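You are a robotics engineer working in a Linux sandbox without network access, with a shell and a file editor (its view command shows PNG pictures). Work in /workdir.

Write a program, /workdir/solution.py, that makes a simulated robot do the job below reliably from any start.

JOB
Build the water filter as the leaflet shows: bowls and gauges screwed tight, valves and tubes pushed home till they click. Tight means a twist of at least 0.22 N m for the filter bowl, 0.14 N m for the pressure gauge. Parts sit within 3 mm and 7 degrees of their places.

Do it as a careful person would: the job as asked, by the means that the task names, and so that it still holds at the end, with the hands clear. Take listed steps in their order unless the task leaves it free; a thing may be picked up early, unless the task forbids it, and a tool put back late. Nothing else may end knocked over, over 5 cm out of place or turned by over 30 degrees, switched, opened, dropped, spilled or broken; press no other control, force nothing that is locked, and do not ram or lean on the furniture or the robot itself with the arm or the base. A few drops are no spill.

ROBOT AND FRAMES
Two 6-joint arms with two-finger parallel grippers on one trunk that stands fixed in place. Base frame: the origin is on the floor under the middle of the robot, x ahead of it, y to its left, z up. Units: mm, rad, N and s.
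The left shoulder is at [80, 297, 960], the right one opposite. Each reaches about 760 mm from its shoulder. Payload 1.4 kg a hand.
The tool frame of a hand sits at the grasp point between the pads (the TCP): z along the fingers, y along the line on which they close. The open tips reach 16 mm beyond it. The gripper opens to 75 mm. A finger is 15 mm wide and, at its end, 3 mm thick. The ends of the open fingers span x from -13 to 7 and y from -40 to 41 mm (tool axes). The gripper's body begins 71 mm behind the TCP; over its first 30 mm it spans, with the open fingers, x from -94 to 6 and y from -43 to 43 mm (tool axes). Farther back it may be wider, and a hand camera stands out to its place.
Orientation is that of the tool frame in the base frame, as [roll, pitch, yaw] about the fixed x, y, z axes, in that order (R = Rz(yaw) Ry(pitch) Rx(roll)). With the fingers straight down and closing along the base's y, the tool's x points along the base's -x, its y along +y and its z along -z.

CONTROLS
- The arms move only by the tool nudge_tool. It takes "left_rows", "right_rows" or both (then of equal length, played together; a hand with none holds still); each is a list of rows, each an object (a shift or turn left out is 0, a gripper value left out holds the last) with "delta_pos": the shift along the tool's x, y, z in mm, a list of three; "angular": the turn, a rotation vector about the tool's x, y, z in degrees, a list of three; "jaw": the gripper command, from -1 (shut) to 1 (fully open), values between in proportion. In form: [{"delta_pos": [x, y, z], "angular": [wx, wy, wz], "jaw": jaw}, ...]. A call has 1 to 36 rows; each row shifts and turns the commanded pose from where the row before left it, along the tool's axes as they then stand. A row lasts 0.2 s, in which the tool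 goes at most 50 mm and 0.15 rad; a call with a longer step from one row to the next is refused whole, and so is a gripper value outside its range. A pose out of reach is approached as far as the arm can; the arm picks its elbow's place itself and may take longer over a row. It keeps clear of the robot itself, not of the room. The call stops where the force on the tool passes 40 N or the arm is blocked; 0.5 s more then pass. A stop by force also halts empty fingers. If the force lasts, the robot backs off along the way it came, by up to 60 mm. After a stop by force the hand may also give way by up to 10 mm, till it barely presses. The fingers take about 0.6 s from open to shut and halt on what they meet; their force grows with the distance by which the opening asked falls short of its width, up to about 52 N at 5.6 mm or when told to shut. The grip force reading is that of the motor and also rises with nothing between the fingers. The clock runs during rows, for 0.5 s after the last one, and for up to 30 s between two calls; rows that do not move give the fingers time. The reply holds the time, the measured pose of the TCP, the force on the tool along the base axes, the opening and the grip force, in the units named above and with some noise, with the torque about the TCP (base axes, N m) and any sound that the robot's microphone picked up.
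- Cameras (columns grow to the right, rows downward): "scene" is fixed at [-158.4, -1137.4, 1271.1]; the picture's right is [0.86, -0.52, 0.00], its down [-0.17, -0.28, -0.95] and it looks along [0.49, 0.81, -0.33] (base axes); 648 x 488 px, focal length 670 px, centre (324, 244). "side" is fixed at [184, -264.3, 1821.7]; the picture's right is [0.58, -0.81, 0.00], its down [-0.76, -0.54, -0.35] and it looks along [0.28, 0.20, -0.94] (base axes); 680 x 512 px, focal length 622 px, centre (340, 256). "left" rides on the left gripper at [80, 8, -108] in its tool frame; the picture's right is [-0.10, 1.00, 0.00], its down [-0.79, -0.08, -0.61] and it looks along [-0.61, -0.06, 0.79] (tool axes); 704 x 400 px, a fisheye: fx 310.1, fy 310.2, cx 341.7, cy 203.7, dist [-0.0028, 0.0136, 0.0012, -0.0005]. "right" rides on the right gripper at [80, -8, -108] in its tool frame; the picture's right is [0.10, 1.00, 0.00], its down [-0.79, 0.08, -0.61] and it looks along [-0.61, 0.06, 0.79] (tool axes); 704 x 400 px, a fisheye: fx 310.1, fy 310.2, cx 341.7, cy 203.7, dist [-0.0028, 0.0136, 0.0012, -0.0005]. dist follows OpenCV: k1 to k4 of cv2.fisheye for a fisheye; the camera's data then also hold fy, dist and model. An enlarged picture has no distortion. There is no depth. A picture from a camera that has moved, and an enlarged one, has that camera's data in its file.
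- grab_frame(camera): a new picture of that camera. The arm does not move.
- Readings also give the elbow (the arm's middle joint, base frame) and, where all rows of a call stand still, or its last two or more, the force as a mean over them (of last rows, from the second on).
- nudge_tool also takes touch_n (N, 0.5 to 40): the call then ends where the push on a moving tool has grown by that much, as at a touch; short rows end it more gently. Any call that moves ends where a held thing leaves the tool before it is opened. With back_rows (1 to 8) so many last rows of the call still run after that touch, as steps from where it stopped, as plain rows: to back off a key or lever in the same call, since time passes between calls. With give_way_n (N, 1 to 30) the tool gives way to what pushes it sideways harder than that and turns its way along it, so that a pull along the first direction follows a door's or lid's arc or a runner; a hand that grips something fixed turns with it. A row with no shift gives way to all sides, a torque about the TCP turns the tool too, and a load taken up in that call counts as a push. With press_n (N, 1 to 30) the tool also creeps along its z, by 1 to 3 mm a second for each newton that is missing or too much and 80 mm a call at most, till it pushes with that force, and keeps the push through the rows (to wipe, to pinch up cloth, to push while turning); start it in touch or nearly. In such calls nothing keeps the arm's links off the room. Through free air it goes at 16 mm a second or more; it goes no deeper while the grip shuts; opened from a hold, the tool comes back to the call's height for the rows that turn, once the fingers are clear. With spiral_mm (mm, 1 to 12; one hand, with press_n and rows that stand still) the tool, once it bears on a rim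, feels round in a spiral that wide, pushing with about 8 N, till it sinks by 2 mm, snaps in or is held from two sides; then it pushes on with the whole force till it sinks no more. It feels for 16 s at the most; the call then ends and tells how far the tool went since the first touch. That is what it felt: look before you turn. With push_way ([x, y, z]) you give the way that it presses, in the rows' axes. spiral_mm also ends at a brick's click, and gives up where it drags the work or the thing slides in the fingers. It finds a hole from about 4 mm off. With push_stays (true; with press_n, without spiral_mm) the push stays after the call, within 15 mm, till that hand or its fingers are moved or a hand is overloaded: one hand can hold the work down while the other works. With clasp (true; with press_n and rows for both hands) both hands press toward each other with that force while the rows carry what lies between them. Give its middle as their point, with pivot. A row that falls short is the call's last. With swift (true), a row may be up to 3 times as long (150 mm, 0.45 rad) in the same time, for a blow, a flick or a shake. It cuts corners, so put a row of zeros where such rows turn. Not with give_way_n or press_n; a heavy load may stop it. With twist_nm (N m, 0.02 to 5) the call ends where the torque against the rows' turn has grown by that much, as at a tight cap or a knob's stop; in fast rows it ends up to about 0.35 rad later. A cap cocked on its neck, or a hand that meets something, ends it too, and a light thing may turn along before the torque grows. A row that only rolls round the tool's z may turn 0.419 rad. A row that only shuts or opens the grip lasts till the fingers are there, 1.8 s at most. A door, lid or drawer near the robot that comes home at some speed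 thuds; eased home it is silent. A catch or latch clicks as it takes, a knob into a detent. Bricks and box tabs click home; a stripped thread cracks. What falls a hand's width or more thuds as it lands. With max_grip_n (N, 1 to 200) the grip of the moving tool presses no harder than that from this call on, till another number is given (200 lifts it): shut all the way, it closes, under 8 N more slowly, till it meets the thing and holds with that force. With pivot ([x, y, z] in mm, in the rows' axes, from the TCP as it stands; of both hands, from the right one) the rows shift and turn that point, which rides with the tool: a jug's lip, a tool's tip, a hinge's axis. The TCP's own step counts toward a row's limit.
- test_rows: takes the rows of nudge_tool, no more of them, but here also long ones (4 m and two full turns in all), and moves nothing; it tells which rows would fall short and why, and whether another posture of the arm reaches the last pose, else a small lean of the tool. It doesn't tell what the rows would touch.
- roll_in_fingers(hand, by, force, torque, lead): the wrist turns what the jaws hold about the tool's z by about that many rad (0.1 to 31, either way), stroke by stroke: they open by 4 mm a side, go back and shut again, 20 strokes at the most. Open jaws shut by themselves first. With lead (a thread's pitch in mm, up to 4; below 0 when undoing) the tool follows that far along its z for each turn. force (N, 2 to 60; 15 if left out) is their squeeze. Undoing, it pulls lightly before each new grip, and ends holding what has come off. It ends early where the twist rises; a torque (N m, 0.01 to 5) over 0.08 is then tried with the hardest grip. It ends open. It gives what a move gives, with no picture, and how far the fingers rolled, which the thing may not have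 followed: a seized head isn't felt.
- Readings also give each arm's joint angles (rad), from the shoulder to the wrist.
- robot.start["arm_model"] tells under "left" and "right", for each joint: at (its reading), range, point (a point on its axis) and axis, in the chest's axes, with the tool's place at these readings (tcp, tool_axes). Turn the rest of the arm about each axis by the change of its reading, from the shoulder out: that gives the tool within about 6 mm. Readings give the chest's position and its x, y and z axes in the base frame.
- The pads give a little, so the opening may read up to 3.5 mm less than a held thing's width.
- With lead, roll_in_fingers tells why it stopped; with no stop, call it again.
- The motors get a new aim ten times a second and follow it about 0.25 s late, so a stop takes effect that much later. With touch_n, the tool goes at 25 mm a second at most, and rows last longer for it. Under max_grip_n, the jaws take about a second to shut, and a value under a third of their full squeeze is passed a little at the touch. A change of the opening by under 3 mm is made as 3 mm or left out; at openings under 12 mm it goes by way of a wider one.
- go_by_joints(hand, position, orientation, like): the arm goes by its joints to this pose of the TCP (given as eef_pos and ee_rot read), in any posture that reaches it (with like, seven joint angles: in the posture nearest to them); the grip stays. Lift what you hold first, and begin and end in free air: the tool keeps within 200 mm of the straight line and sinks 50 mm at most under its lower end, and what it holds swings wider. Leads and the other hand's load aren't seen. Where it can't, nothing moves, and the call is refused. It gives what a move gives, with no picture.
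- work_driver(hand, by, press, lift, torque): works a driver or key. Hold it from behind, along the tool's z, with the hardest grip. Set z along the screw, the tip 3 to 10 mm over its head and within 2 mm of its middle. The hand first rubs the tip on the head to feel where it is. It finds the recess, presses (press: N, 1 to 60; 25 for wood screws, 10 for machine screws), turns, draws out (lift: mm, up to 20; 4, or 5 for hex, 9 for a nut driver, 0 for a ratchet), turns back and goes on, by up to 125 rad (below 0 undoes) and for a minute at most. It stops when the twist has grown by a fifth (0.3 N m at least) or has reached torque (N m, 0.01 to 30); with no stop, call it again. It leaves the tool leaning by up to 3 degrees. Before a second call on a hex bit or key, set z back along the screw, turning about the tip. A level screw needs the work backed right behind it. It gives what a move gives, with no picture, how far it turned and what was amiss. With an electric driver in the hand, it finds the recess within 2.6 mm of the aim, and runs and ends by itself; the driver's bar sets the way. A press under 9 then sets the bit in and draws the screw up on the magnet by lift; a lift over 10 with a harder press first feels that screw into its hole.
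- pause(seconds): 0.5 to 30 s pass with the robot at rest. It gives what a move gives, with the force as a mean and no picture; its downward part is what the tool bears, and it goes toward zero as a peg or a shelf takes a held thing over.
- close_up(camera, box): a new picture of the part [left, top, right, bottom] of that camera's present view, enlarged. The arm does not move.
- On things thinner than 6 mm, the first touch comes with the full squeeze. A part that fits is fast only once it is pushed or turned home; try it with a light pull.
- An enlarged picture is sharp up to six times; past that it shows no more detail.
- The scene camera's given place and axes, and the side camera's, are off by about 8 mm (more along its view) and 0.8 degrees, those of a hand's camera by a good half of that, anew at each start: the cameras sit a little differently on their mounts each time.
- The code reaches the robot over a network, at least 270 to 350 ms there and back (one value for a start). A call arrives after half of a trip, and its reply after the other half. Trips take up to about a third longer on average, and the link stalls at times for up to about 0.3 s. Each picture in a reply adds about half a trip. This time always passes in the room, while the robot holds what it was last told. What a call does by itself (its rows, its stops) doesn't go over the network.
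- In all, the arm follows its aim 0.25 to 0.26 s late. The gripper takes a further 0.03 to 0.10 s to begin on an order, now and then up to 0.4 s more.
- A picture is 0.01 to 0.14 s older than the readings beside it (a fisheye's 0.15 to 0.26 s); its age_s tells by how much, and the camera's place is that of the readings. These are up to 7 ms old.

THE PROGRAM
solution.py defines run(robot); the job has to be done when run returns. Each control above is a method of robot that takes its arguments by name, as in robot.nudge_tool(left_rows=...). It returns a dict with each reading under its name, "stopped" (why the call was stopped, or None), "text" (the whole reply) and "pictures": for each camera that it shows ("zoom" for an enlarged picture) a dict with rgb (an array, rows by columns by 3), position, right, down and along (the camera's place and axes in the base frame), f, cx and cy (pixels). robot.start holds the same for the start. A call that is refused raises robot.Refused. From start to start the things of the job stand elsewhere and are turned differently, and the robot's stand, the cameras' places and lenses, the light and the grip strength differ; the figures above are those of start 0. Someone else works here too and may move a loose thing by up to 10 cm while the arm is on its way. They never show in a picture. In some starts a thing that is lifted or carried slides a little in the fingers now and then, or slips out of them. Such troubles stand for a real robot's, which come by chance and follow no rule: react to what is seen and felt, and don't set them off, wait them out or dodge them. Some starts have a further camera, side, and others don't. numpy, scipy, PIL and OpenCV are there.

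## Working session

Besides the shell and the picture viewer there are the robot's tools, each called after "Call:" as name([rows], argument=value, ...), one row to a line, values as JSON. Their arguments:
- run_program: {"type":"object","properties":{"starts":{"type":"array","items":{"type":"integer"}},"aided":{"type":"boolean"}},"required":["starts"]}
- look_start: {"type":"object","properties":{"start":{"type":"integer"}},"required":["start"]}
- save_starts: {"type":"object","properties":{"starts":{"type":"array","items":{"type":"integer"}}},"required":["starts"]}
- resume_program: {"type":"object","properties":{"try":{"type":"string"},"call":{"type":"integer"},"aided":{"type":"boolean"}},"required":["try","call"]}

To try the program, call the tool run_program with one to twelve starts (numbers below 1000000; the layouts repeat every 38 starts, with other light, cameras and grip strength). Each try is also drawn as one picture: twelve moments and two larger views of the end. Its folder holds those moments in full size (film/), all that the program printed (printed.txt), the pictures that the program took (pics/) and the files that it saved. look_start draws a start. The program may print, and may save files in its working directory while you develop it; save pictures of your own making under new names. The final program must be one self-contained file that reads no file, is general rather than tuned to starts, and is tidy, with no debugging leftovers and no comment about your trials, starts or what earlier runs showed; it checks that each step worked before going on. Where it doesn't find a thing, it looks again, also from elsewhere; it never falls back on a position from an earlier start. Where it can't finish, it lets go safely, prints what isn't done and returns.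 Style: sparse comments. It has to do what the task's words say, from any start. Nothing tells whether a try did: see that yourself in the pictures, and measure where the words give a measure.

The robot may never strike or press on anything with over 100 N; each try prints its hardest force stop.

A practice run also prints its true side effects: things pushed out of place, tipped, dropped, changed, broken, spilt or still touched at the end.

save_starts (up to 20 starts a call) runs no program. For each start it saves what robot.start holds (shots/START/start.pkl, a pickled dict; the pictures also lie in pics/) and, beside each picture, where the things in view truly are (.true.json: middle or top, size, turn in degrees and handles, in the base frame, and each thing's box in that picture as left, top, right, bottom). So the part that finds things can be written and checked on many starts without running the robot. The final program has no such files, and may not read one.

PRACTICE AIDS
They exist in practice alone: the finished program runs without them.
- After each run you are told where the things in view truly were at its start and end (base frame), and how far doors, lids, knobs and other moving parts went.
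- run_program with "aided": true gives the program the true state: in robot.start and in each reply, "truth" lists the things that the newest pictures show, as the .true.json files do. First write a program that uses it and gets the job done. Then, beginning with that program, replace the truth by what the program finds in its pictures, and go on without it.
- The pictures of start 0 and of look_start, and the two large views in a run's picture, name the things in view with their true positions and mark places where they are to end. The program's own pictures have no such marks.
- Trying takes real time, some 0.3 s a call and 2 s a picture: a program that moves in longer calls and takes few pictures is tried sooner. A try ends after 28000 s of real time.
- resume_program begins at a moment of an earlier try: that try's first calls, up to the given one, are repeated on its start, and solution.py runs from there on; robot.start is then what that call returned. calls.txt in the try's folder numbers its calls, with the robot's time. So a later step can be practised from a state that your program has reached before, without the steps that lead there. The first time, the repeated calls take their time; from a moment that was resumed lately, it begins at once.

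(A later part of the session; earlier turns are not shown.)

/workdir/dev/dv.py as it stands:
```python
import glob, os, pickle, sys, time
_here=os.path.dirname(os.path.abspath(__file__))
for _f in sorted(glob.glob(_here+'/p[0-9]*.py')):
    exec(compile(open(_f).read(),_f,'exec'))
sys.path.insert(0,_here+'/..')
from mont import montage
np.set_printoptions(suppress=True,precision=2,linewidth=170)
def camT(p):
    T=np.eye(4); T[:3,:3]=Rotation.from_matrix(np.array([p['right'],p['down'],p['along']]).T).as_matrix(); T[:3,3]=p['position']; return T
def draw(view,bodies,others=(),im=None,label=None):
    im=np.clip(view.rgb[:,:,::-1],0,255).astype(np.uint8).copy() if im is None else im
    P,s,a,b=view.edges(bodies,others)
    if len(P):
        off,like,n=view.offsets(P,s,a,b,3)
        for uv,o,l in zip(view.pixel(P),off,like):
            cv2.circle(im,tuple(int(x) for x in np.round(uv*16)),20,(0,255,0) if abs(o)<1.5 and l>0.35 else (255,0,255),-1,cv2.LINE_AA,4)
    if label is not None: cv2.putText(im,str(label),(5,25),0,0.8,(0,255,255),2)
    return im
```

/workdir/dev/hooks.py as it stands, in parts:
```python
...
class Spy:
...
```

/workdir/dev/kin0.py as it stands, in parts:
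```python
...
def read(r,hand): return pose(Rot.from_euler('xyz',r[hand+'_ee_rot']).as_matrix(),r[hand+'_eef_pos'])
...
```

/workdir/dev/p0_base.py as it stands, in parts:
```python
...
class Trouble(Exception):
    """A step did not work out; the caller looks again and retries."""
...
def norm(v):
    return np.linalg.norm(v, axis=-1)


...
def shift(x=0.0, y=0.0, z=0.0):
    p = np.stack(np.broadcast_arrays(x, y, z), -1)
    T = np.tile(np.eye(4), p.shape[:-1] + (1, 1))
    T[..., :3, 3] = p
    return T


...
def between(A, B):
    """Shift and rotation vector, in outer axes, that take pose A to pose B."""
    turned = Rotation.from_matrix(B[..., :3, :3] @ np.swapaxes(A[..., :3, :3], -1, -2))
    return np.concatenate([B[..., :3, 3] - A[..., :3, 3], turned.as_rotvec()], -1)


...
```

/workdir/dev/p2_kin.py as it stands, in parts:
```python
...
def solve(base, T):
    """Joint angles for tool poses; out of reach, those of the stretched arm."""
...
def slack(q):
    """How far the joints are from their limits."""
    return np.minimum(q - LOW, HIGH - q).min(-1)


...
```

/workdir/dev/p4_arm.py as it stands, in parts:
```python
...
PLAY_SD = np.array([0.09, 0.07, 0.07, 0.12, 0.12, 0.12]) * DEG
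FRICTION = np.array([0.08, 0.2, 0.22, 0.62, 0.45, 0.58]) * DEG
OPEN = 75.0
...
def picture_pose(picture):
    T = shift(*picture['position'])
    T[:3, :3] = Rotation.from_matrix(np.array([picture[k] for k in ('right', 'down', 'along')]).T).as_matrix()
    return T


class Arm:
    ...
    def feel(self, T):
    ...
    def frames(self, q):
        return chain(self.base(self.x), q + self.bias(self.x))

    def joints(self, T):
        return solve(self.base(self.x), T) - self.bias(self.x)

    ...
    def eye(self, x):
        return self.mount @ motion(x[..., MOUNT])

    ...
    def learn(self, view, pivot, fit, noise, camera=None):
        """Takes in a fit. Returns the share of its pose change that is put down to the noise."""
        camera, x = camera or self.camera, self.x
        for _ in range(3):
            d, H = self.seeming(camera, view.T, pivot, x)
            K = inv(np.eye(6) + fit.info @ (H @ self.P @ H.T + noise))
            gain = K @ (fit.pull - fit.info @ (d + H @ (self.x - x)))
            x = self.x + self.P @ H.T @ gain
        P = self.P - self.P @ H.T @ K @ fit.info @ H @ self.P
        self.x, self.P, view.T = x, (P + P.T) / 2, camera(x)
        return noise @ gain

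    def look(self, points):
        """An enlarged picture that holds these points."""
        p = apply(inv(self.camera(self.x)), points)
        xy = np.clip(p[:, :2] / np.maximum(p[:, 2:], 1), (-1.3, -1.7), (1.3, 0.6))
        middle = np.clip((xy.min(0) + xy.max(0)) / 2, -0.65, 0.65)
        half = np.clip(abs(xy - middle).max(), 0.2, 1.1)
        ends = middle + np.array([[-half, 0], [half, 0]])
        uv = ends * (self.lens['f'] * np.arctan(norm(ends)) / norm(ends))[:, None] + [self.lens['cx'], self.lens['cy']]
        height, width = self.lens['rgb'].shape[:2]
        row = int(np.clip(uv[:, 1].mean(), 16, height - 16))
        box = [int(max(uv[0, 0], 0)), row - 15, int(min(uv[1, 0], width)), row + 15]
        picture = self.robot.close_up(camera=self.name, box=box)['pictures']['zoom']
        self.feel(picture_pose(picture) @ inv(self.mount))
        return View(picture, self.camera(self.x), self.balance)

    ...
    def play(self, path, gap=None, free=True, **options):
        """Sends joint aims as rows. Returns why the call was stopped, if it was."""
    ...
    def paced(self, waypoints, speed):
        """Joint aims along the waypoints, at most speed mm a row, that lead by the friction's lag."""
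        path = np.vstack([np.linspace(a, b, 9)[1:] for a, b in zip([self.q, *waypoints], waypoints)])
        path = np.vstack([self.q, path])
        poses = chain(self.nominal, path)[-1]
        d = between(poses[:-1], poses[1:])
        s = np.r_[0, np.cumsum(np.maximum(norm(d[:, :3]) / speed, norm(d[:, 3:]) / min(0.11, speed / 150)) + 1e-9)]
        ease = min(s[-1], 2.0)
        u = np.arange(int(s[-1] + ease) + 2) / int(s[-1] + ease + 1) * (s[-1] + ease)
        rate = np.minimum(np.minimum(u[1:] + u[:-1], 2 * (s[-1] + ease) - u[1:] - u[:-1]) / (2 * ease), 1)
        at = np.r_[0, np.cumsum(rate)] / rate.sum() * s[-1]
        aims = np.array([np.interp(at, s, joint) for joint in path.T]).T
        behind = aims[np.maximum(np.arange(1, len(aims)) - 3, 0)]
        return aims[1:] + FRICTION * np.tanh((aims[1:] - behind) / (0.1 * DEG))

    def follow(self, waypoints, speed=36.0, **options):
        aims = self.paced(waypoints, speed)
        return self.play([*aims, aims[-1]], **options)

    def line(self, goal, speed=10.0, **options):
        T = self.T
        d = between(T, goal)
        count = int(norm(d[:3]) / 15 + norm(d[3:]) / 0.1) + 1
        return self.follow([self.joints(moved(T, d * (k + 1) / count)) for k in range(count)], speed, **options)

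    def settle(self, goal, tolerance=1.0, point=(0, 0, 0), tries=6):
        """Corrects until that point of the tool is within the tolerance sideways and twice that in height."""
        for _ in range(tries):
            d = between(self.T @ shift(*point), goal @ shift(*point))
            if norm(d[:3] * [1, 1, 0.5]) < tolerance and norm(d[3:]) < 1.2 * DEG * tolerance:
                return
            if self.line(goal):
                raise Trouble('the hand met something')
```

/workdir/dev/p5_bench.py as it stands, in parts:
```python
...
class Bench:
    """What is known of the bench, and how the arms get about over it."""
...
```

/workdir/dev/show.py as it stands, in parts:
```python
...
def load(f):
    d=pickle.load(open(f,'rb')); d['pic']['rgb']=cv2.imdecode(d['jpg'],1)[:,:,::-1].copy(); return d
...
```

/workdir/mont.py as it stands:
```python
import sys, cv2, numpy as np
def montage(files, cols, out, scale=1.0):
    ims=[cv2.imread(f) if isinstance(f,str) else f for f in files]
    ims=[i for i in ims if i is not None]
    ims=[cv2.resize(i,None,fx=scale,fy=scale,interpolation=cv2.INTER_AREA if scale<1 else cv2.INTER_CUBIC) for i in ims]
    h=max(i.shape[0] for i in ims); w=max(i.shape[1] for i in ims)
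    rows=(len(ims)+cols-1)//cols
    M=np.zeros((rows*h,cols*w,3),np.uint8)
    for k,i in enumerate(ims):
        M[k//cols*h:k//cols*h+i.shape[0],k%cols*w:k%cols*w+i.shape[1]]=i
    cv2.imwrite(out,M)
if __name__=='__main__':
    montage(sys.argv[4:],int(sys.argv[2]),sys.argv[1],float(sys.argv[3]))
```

View /tmp/m.png

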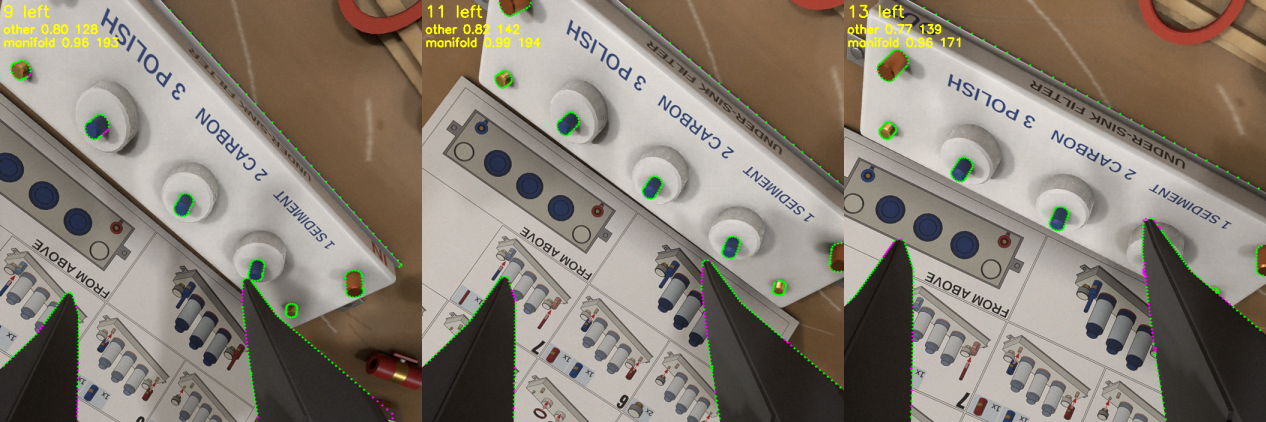

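```bash
cd /workdir/dev; python3 - <<'EOF'
s=open('p4_arm.py').read()
s=s.replace("""        s = np.r_[0, np.cumsum(np.maximum(norm(d[:, :3]) / speed, norm(d[:, 3:]) / min(0.11, speed / 150)) + 1e-9)]
""","""        turned = np.maximum(norm(d[:, 3:]), abs(np.diff(path, axis=0)).max(1))
        s = np.r_[0, np.cumsum(np.maximum(norm(d[:, :3]) / speed, turned / min(0.11, speed / 150)) + 1e-9)]
""")
s=s.replace("""        picture = self.robot.close_up(camera=self.name, box=box)['pictures']['zoom']
        self.feel(picture_pose(picture) @ inv(self.mount))
""","""        for _ in range(3):
            # a picture is older than its readings, so the arm must have been at rest
            before, picture = self.T, self.robot.close_up(camera=self.name, box=box)['pictures']['zoom']
            self.feel(picture_pose(picture) @ inv(self.mount))
            if norm(between(before, self.T) * [1, 1, 1, 150, 150, 150]) < 0.9:
                break
""")
open('p4_arm.py','w').write(s)
EOF
cat > ../solution.py <<'EOF'
import sys
sys.path.insert(0,'/workdir/dev')
from hooks import *
def run(robot):
    b=Bench(Spy(robot)); rng=np.random.default_rng(0); log=[]; F0=FRICTION.copy()
    b.furniture=[]
    arm=b.arms[1]; b.use(arm)
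    for k in range(50):
        v=k%5
        while True:
            T=shift(rng.uniform(-30,30),rng.uniform(-150,50),220)@aim(rng.uniform(-0.1,0.7),rng.uniform(0.6,1.0))
            if slack(arm.joints(T))>0.25 and slack(arm.joints(shift(z=-40)@T))>0.25: break
        FRICTION[:]=F0*([0,0,0,1,1,1] if v!=1 else [0,0,0,.6,.6,.6])
        arm.follow([arm.joints(T)]); E=[]
        for j in range(7):
            E.append(between(arm.T,T))
            if j==6: break
            if j>=4: T=shift(z=-10)@T
            if v<2 or j in(0,4,5): arm.line(T)
            else:
                J=between(arm.T,arm.frames(arm.q+1e-4*np.eye(6))[-1]).T/1e-4
                dq=np.r_[np.linalg.solve(J[:3,:3],E[-1][:3]),0,0,0]*(0.6 if v==3 else 1)
                arm.play([arm.command+dq]*(5 if v==4 else 2))
        log.append((v,E))
    pickle.dump(log,open('settle.pkl','wb'))
EOF
```

```text
(no output)
```

Call:
run_program(starts=[38,40])

```text
start 38: the program ran to its end; ended at 564 s after 351 calls; force stops 0; side effects: none; picture: runs/010_start38/film.png
truly, at the start (base frame, mm): bowl gasket middle [415.0, 73.0, 755.0], turned -90.0 degrees; sediment cartridge middle [530.0, 405.0, 782.0], turned 81.0 degrees; bowl gasket middle [415.0, -15.0, 755.0], turned -90.0 degrees; carbon cartridge middle [364.0, 328.0, 782.0], turned 160.0 degrees; bowl gasket middle [415.0, -103.0, 755.0], turned -90.0 degrees; polishing cartridge middle [474.0, 238.0, 782.0], turned -152.0 degrees; filter bowl middle [761.0, -331.0, 767.0], turned 51.0 degrees; filter bowl middle [372.0, -457.0, 767.0], turned 25.0 degrees; filter bowl middle [429.0, -338.0, 767.0], turned -175.0 degrees; pressure gauge middle [401.0, 182.0, 757.0], turned 7.0 degrees; inlet valve middle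 [576.0, 281.0, 751.0], turned -152.0 degrees; inlet tube middle [492.0, -380.0, 781.0], turned -90.0 degrees; pressure gauge middle [632.0, 356.0, 757.0], turned 103.0 degrees; outlet valve middle [481.0, -471.0, 751.0], turned 135.0 degrees; outlet tube middle [548.0, -380.0, 781.0], turned -90.0 degrees
truly, at the end (base frame, mm): bowl gasket middle [415.0, 73.0, 755.0], turned -90.0 degrees; sediment cartridge middle [530.0, 405.0, 782.0], turned 81.0 degrees; bowl gasket middle [415.0, -15.0, 755.0], turned -90.0 degrees; carbon cartridge middle [364.0, 328.0, 782.0], turned 160.0 degrees; bowl gasket middle [415.0, -103.0, 755.0], turned -90.0 degrees; polishing cartridge middle [474.0, 238.0, 782.0], turned -152.0 degrees; filter bowl middle [761.0, -331.0, 767.0], turned 51.0 degrees; filter bowl middle [372.0, -457.0, 767.0], turned 25.0 degrees; filter bowl middle [429.0, -338.0, 767.0], turned -175.0 degrees; pressure gauge middle [401.0, 182.0, 757.0], turned 7.0 degrees; inlet valve middle [576.0, 281.0, 751.0], turned -152.0 degrees; inlet tube middle [492.0, -380.0, 781.0], turned -90.0 degrees; pressure gauge middle [632.0, 356.0, 757.0], turned 103.0 degrees; outlet valve middle [481.0, -471.0, 751.0], turned 135.0 degrees; outlet tube middle [548.0, -380.0, 781.0], turned -90.0 degrees; leaflet middle [738.0, -8.0, 873.0], turned -89.0 degrees

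start 40: the program ran to its end; ended at 560 s after 351 calls; force stops 0; side effects: none; picture: runs/010_start40/film.png
truly, at the start (base frame, mm): bowl gasket middle [365.0, 123.0, 755.0], turned -90.0 degrees; sediment cartridge middle [658.0, 301.0, 782.0], turned 30.0 degrees; bowl gasket middle [365.0, 35.0, 755.0], turned -90.0 degrees; carbon cartridge middle [500.0, 386.0, 782.0], turned -176.0 degrees; bowl gasket middle [365.0, -53.0, 755.0], turned -90.0 degrees; polishing cartridge middle [377.0, 223.0, 782.0], turned -150.0 degrees; filter bowl middle [351.0, -217.0, 767.0], turned 61.0 degrees; filter bowl middle [393.0, -431.0, 767.0], turned -105.0 degrees; filter bowl middle [632.0, -299.0, 767.0], turned -82.0 degrees; pressure gauge middle [578.0, 433.0, 757.0], turned 112.0 degrees; inlet valve middle [316.0, 227.0, 751.0], turned -9.0 degrees; inlet tube middle [442.0, -330.0, 781.0], turned -90.0 degrees; pressure gauge middle [550.0, 298.0, 757.0], turned 110.0 degrees; outlet valve middle [328.0, -411.0, 751.0], turned 19.0 degrees; outlet tube middle [498.0, -330.0, 781.0], turned -90.0 degrees
truly, at the end (base frame, mm): bowl gasket middle [365.0, 123.0, 755.0], turned -90.0 degrees; sediment cartridge middle [658.0, 301.0, 782.0], turned 30.0 degrees; bowl gasket middle [365.0, 35.0, 755.0], turned -90.0 degrees; carbon cartridge middle [500.0, 386.0, 782.0], turned -176.0 degrees; bowl gasket middle [365.0, -53.0, 755.0], turned -90.0 degrees; polishing cartridge middle [377.0, 223.0, 782.0], turned -150.0 degrees; filter bowl middle [351.0, -217.0, 767.0], turned 61.0 degrees; filter bowl middle [393.0, -431.0, 767.0], turned -105.0 degrees; filter bowl middle [632.0, -299.0, 767.0], turned -82.0 degrees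; pressure gauge middle [578.0, 433.0, 757.0], turned 112.0 degrees; inlet valve middle [316.0, 227.0, 751.0], turned -9.0 degrees; inlet tube middle [442.0, -330.0, 781.0], turned -90.0 degrees; pressure gauge middle [550.0, 298.0, 757.0], turned 110.0 degrees; outlet valve middle [328.0, -411.0, 751.0], turned 19.0 degrees; outlet tube middle [498.0, -330.0, 781.0], turned -90.0 degrees; leaflet middle [695.0, 18.0, 873.0], turned -92.0 degrees
```

```bash
cd /workdir/dev; python3 -c "
from dv import *
for r in ('38','40'):
  L=pickle.load(open(f'../runs/010_start{r}/settle.pkl','rb'))
  for v in range(5):
    E=np.array([e for k,e in L if k==v])
    print(r,v,'lat rms',np.sqrt((norm(E[:,:,:2])**2).mean(0)).round(1),'z rms',np.sqrt((E[:,:,2]**2).mean(0)).round(1),'rot',np.sqrt((norm(E[:,:,3:])**2).mean(0)/DEG**2).round(1),'best lat',np.median(norm(E[:,1:5,:2]).min(1)).round(2))
"
```

```text
38 0 lat rms [1.8 0.6 1.6 1.4 0.8 1.9 1.1] z rms [4.1 0.9 1.5 2.9 1.8 3.8 2. ] rot [0.6 0.3 0.3 0.4 0.2 0.5 0.3] best lat 0.31
38 1 lat rms [2.  1.1 1.2 1.5 1.5 1.6 0.9] z rms [3.5 1.7 2.3 1.9 2.6 2.7 1.5] rot [0.7 0.4 0.3 0.3 0.4 0.4 0.2] best lat 0.72
38 2 lat rms [1.9 1.  1.2 1.3 1.6 1.7 0.6] z rms [3.5 1.7 1.8 1.3 2.3 3.3 1.6] rot [0.5 0.3 0.4 0.5 0.4 0.5 0.3] best lat 0.45
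38 3 lat rms [1.6 1.  0.9 0.6 0.5 1.1 0.9] z rms [4.5 2.  0.6 2.  1.4 4.5 1.3] rot [0.6 0.2 0.2 0.2 0.2 0.5 0.3] best lat 0.35
38 4 lat rms [1.5 1.2 0.8 1.4 1.5 1.5 1. ] z rms [3.5 1.3 1.8 2.1 2.5 3.4 1.8] rot [0.5 0.2 0.3 0.4 0.4 0.5 0.3] best lat 0.34
40 0 lat rms [2.1 1.  1.3 1.4 1.7 2.3 1. ] z rms [3.2 1.  1.8 1.8 2.4 3.6 1.2] rot [0.5 0.3 0.3 0.4 0.4 0.6 0.2] best lat 0.46
40 1 lat rms [1.9 0.8 1.3 1.1 1.3 1.2 0.9] z rms [3.1 0.9 1.3 2.3 2.7 2.  2. ] rot [0.6 0.3 0.3 0.3 0.4 0.4 0.3] best lat 0.3
40 2 lat rms [1.8 1.  0.8 0.6 0.6 1.2 1.1] z rms [3.3 1.5 1.  0.6 1.1 2.9 1.8] rot [0.4 0.3 0.3 0.3 0.3 0.4 0.3] best lat 0.37
40 3 lat rms [2.  0.8 0.7 0.5 0.5 1.3 0.9] z rms [4.3 1.5 1.  1.  1.  4.  2.1] rot [0.6 0.3 0.4 0.3 0.3 0.6 0.4] best lat 0.13
40 4 lat rms [1.9 0.9 1.  0.7 0.4 1.3 0.7] z rms [4.2 0.9 1.5 1.2 0.8 3.7 0.8] rot [0.7 0.4 0.5 0.4 0.5 0.4 0.3] best lat 0.34
```

```bash
cd /workdir/dev; python3 - <<'EOF'
s=open('p4_arm.py').read()
s=s.replace("np.array([0.08, 0.2, 0.22, 0.62, 0.45, 0.58])","np.array([0, 0.12, 0.12, 0.55, 0.42, 0.52])")
a=s.index("    def settle(")
s=s[:a]+'''    def settle(self, goal, tolerance=1.0, point=(0, 0, 0), tries=7):
        """Corrects until that point of the tool is within the tolerance sideways and twice that in height."""
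        tip = shift(*point)
        for _ in range(tries):
            d = between(self.T @ tip, goal @ tip)
            if norm(d[:3] * [1, 1, 0.5]) < tolerance and norm(d[3:]) < 1.2 * DEG * tolerance:
                return
            if norm(d[:3]) > 5 or norm(d[3:]) > 0.8 * DEG:
                stopped = self.line(goal)
            else:
                # the three big joints make small steps best
                J = between(self.T @ tip, self.frames(self.q + 1e-4 * np.eye(3, 6))[-1] @ tip)[:, :3].T / 1e-4
                step = np.linalg.solve(J.T @ J + 400 * np.eye(3), 0.65 * J.T @ d[:3])
                stopped = self.play([self.command + np.r_[step, 0, 0, 0]] * 2)
            if stopped:
                raise Trouble('the hand met something')


'''
open('p4_arm.py','w').write(s)
EOF
python3 show.py 009 4 0.55 63 64 67 72 58 71 62 40
```

```text
(no output)
```

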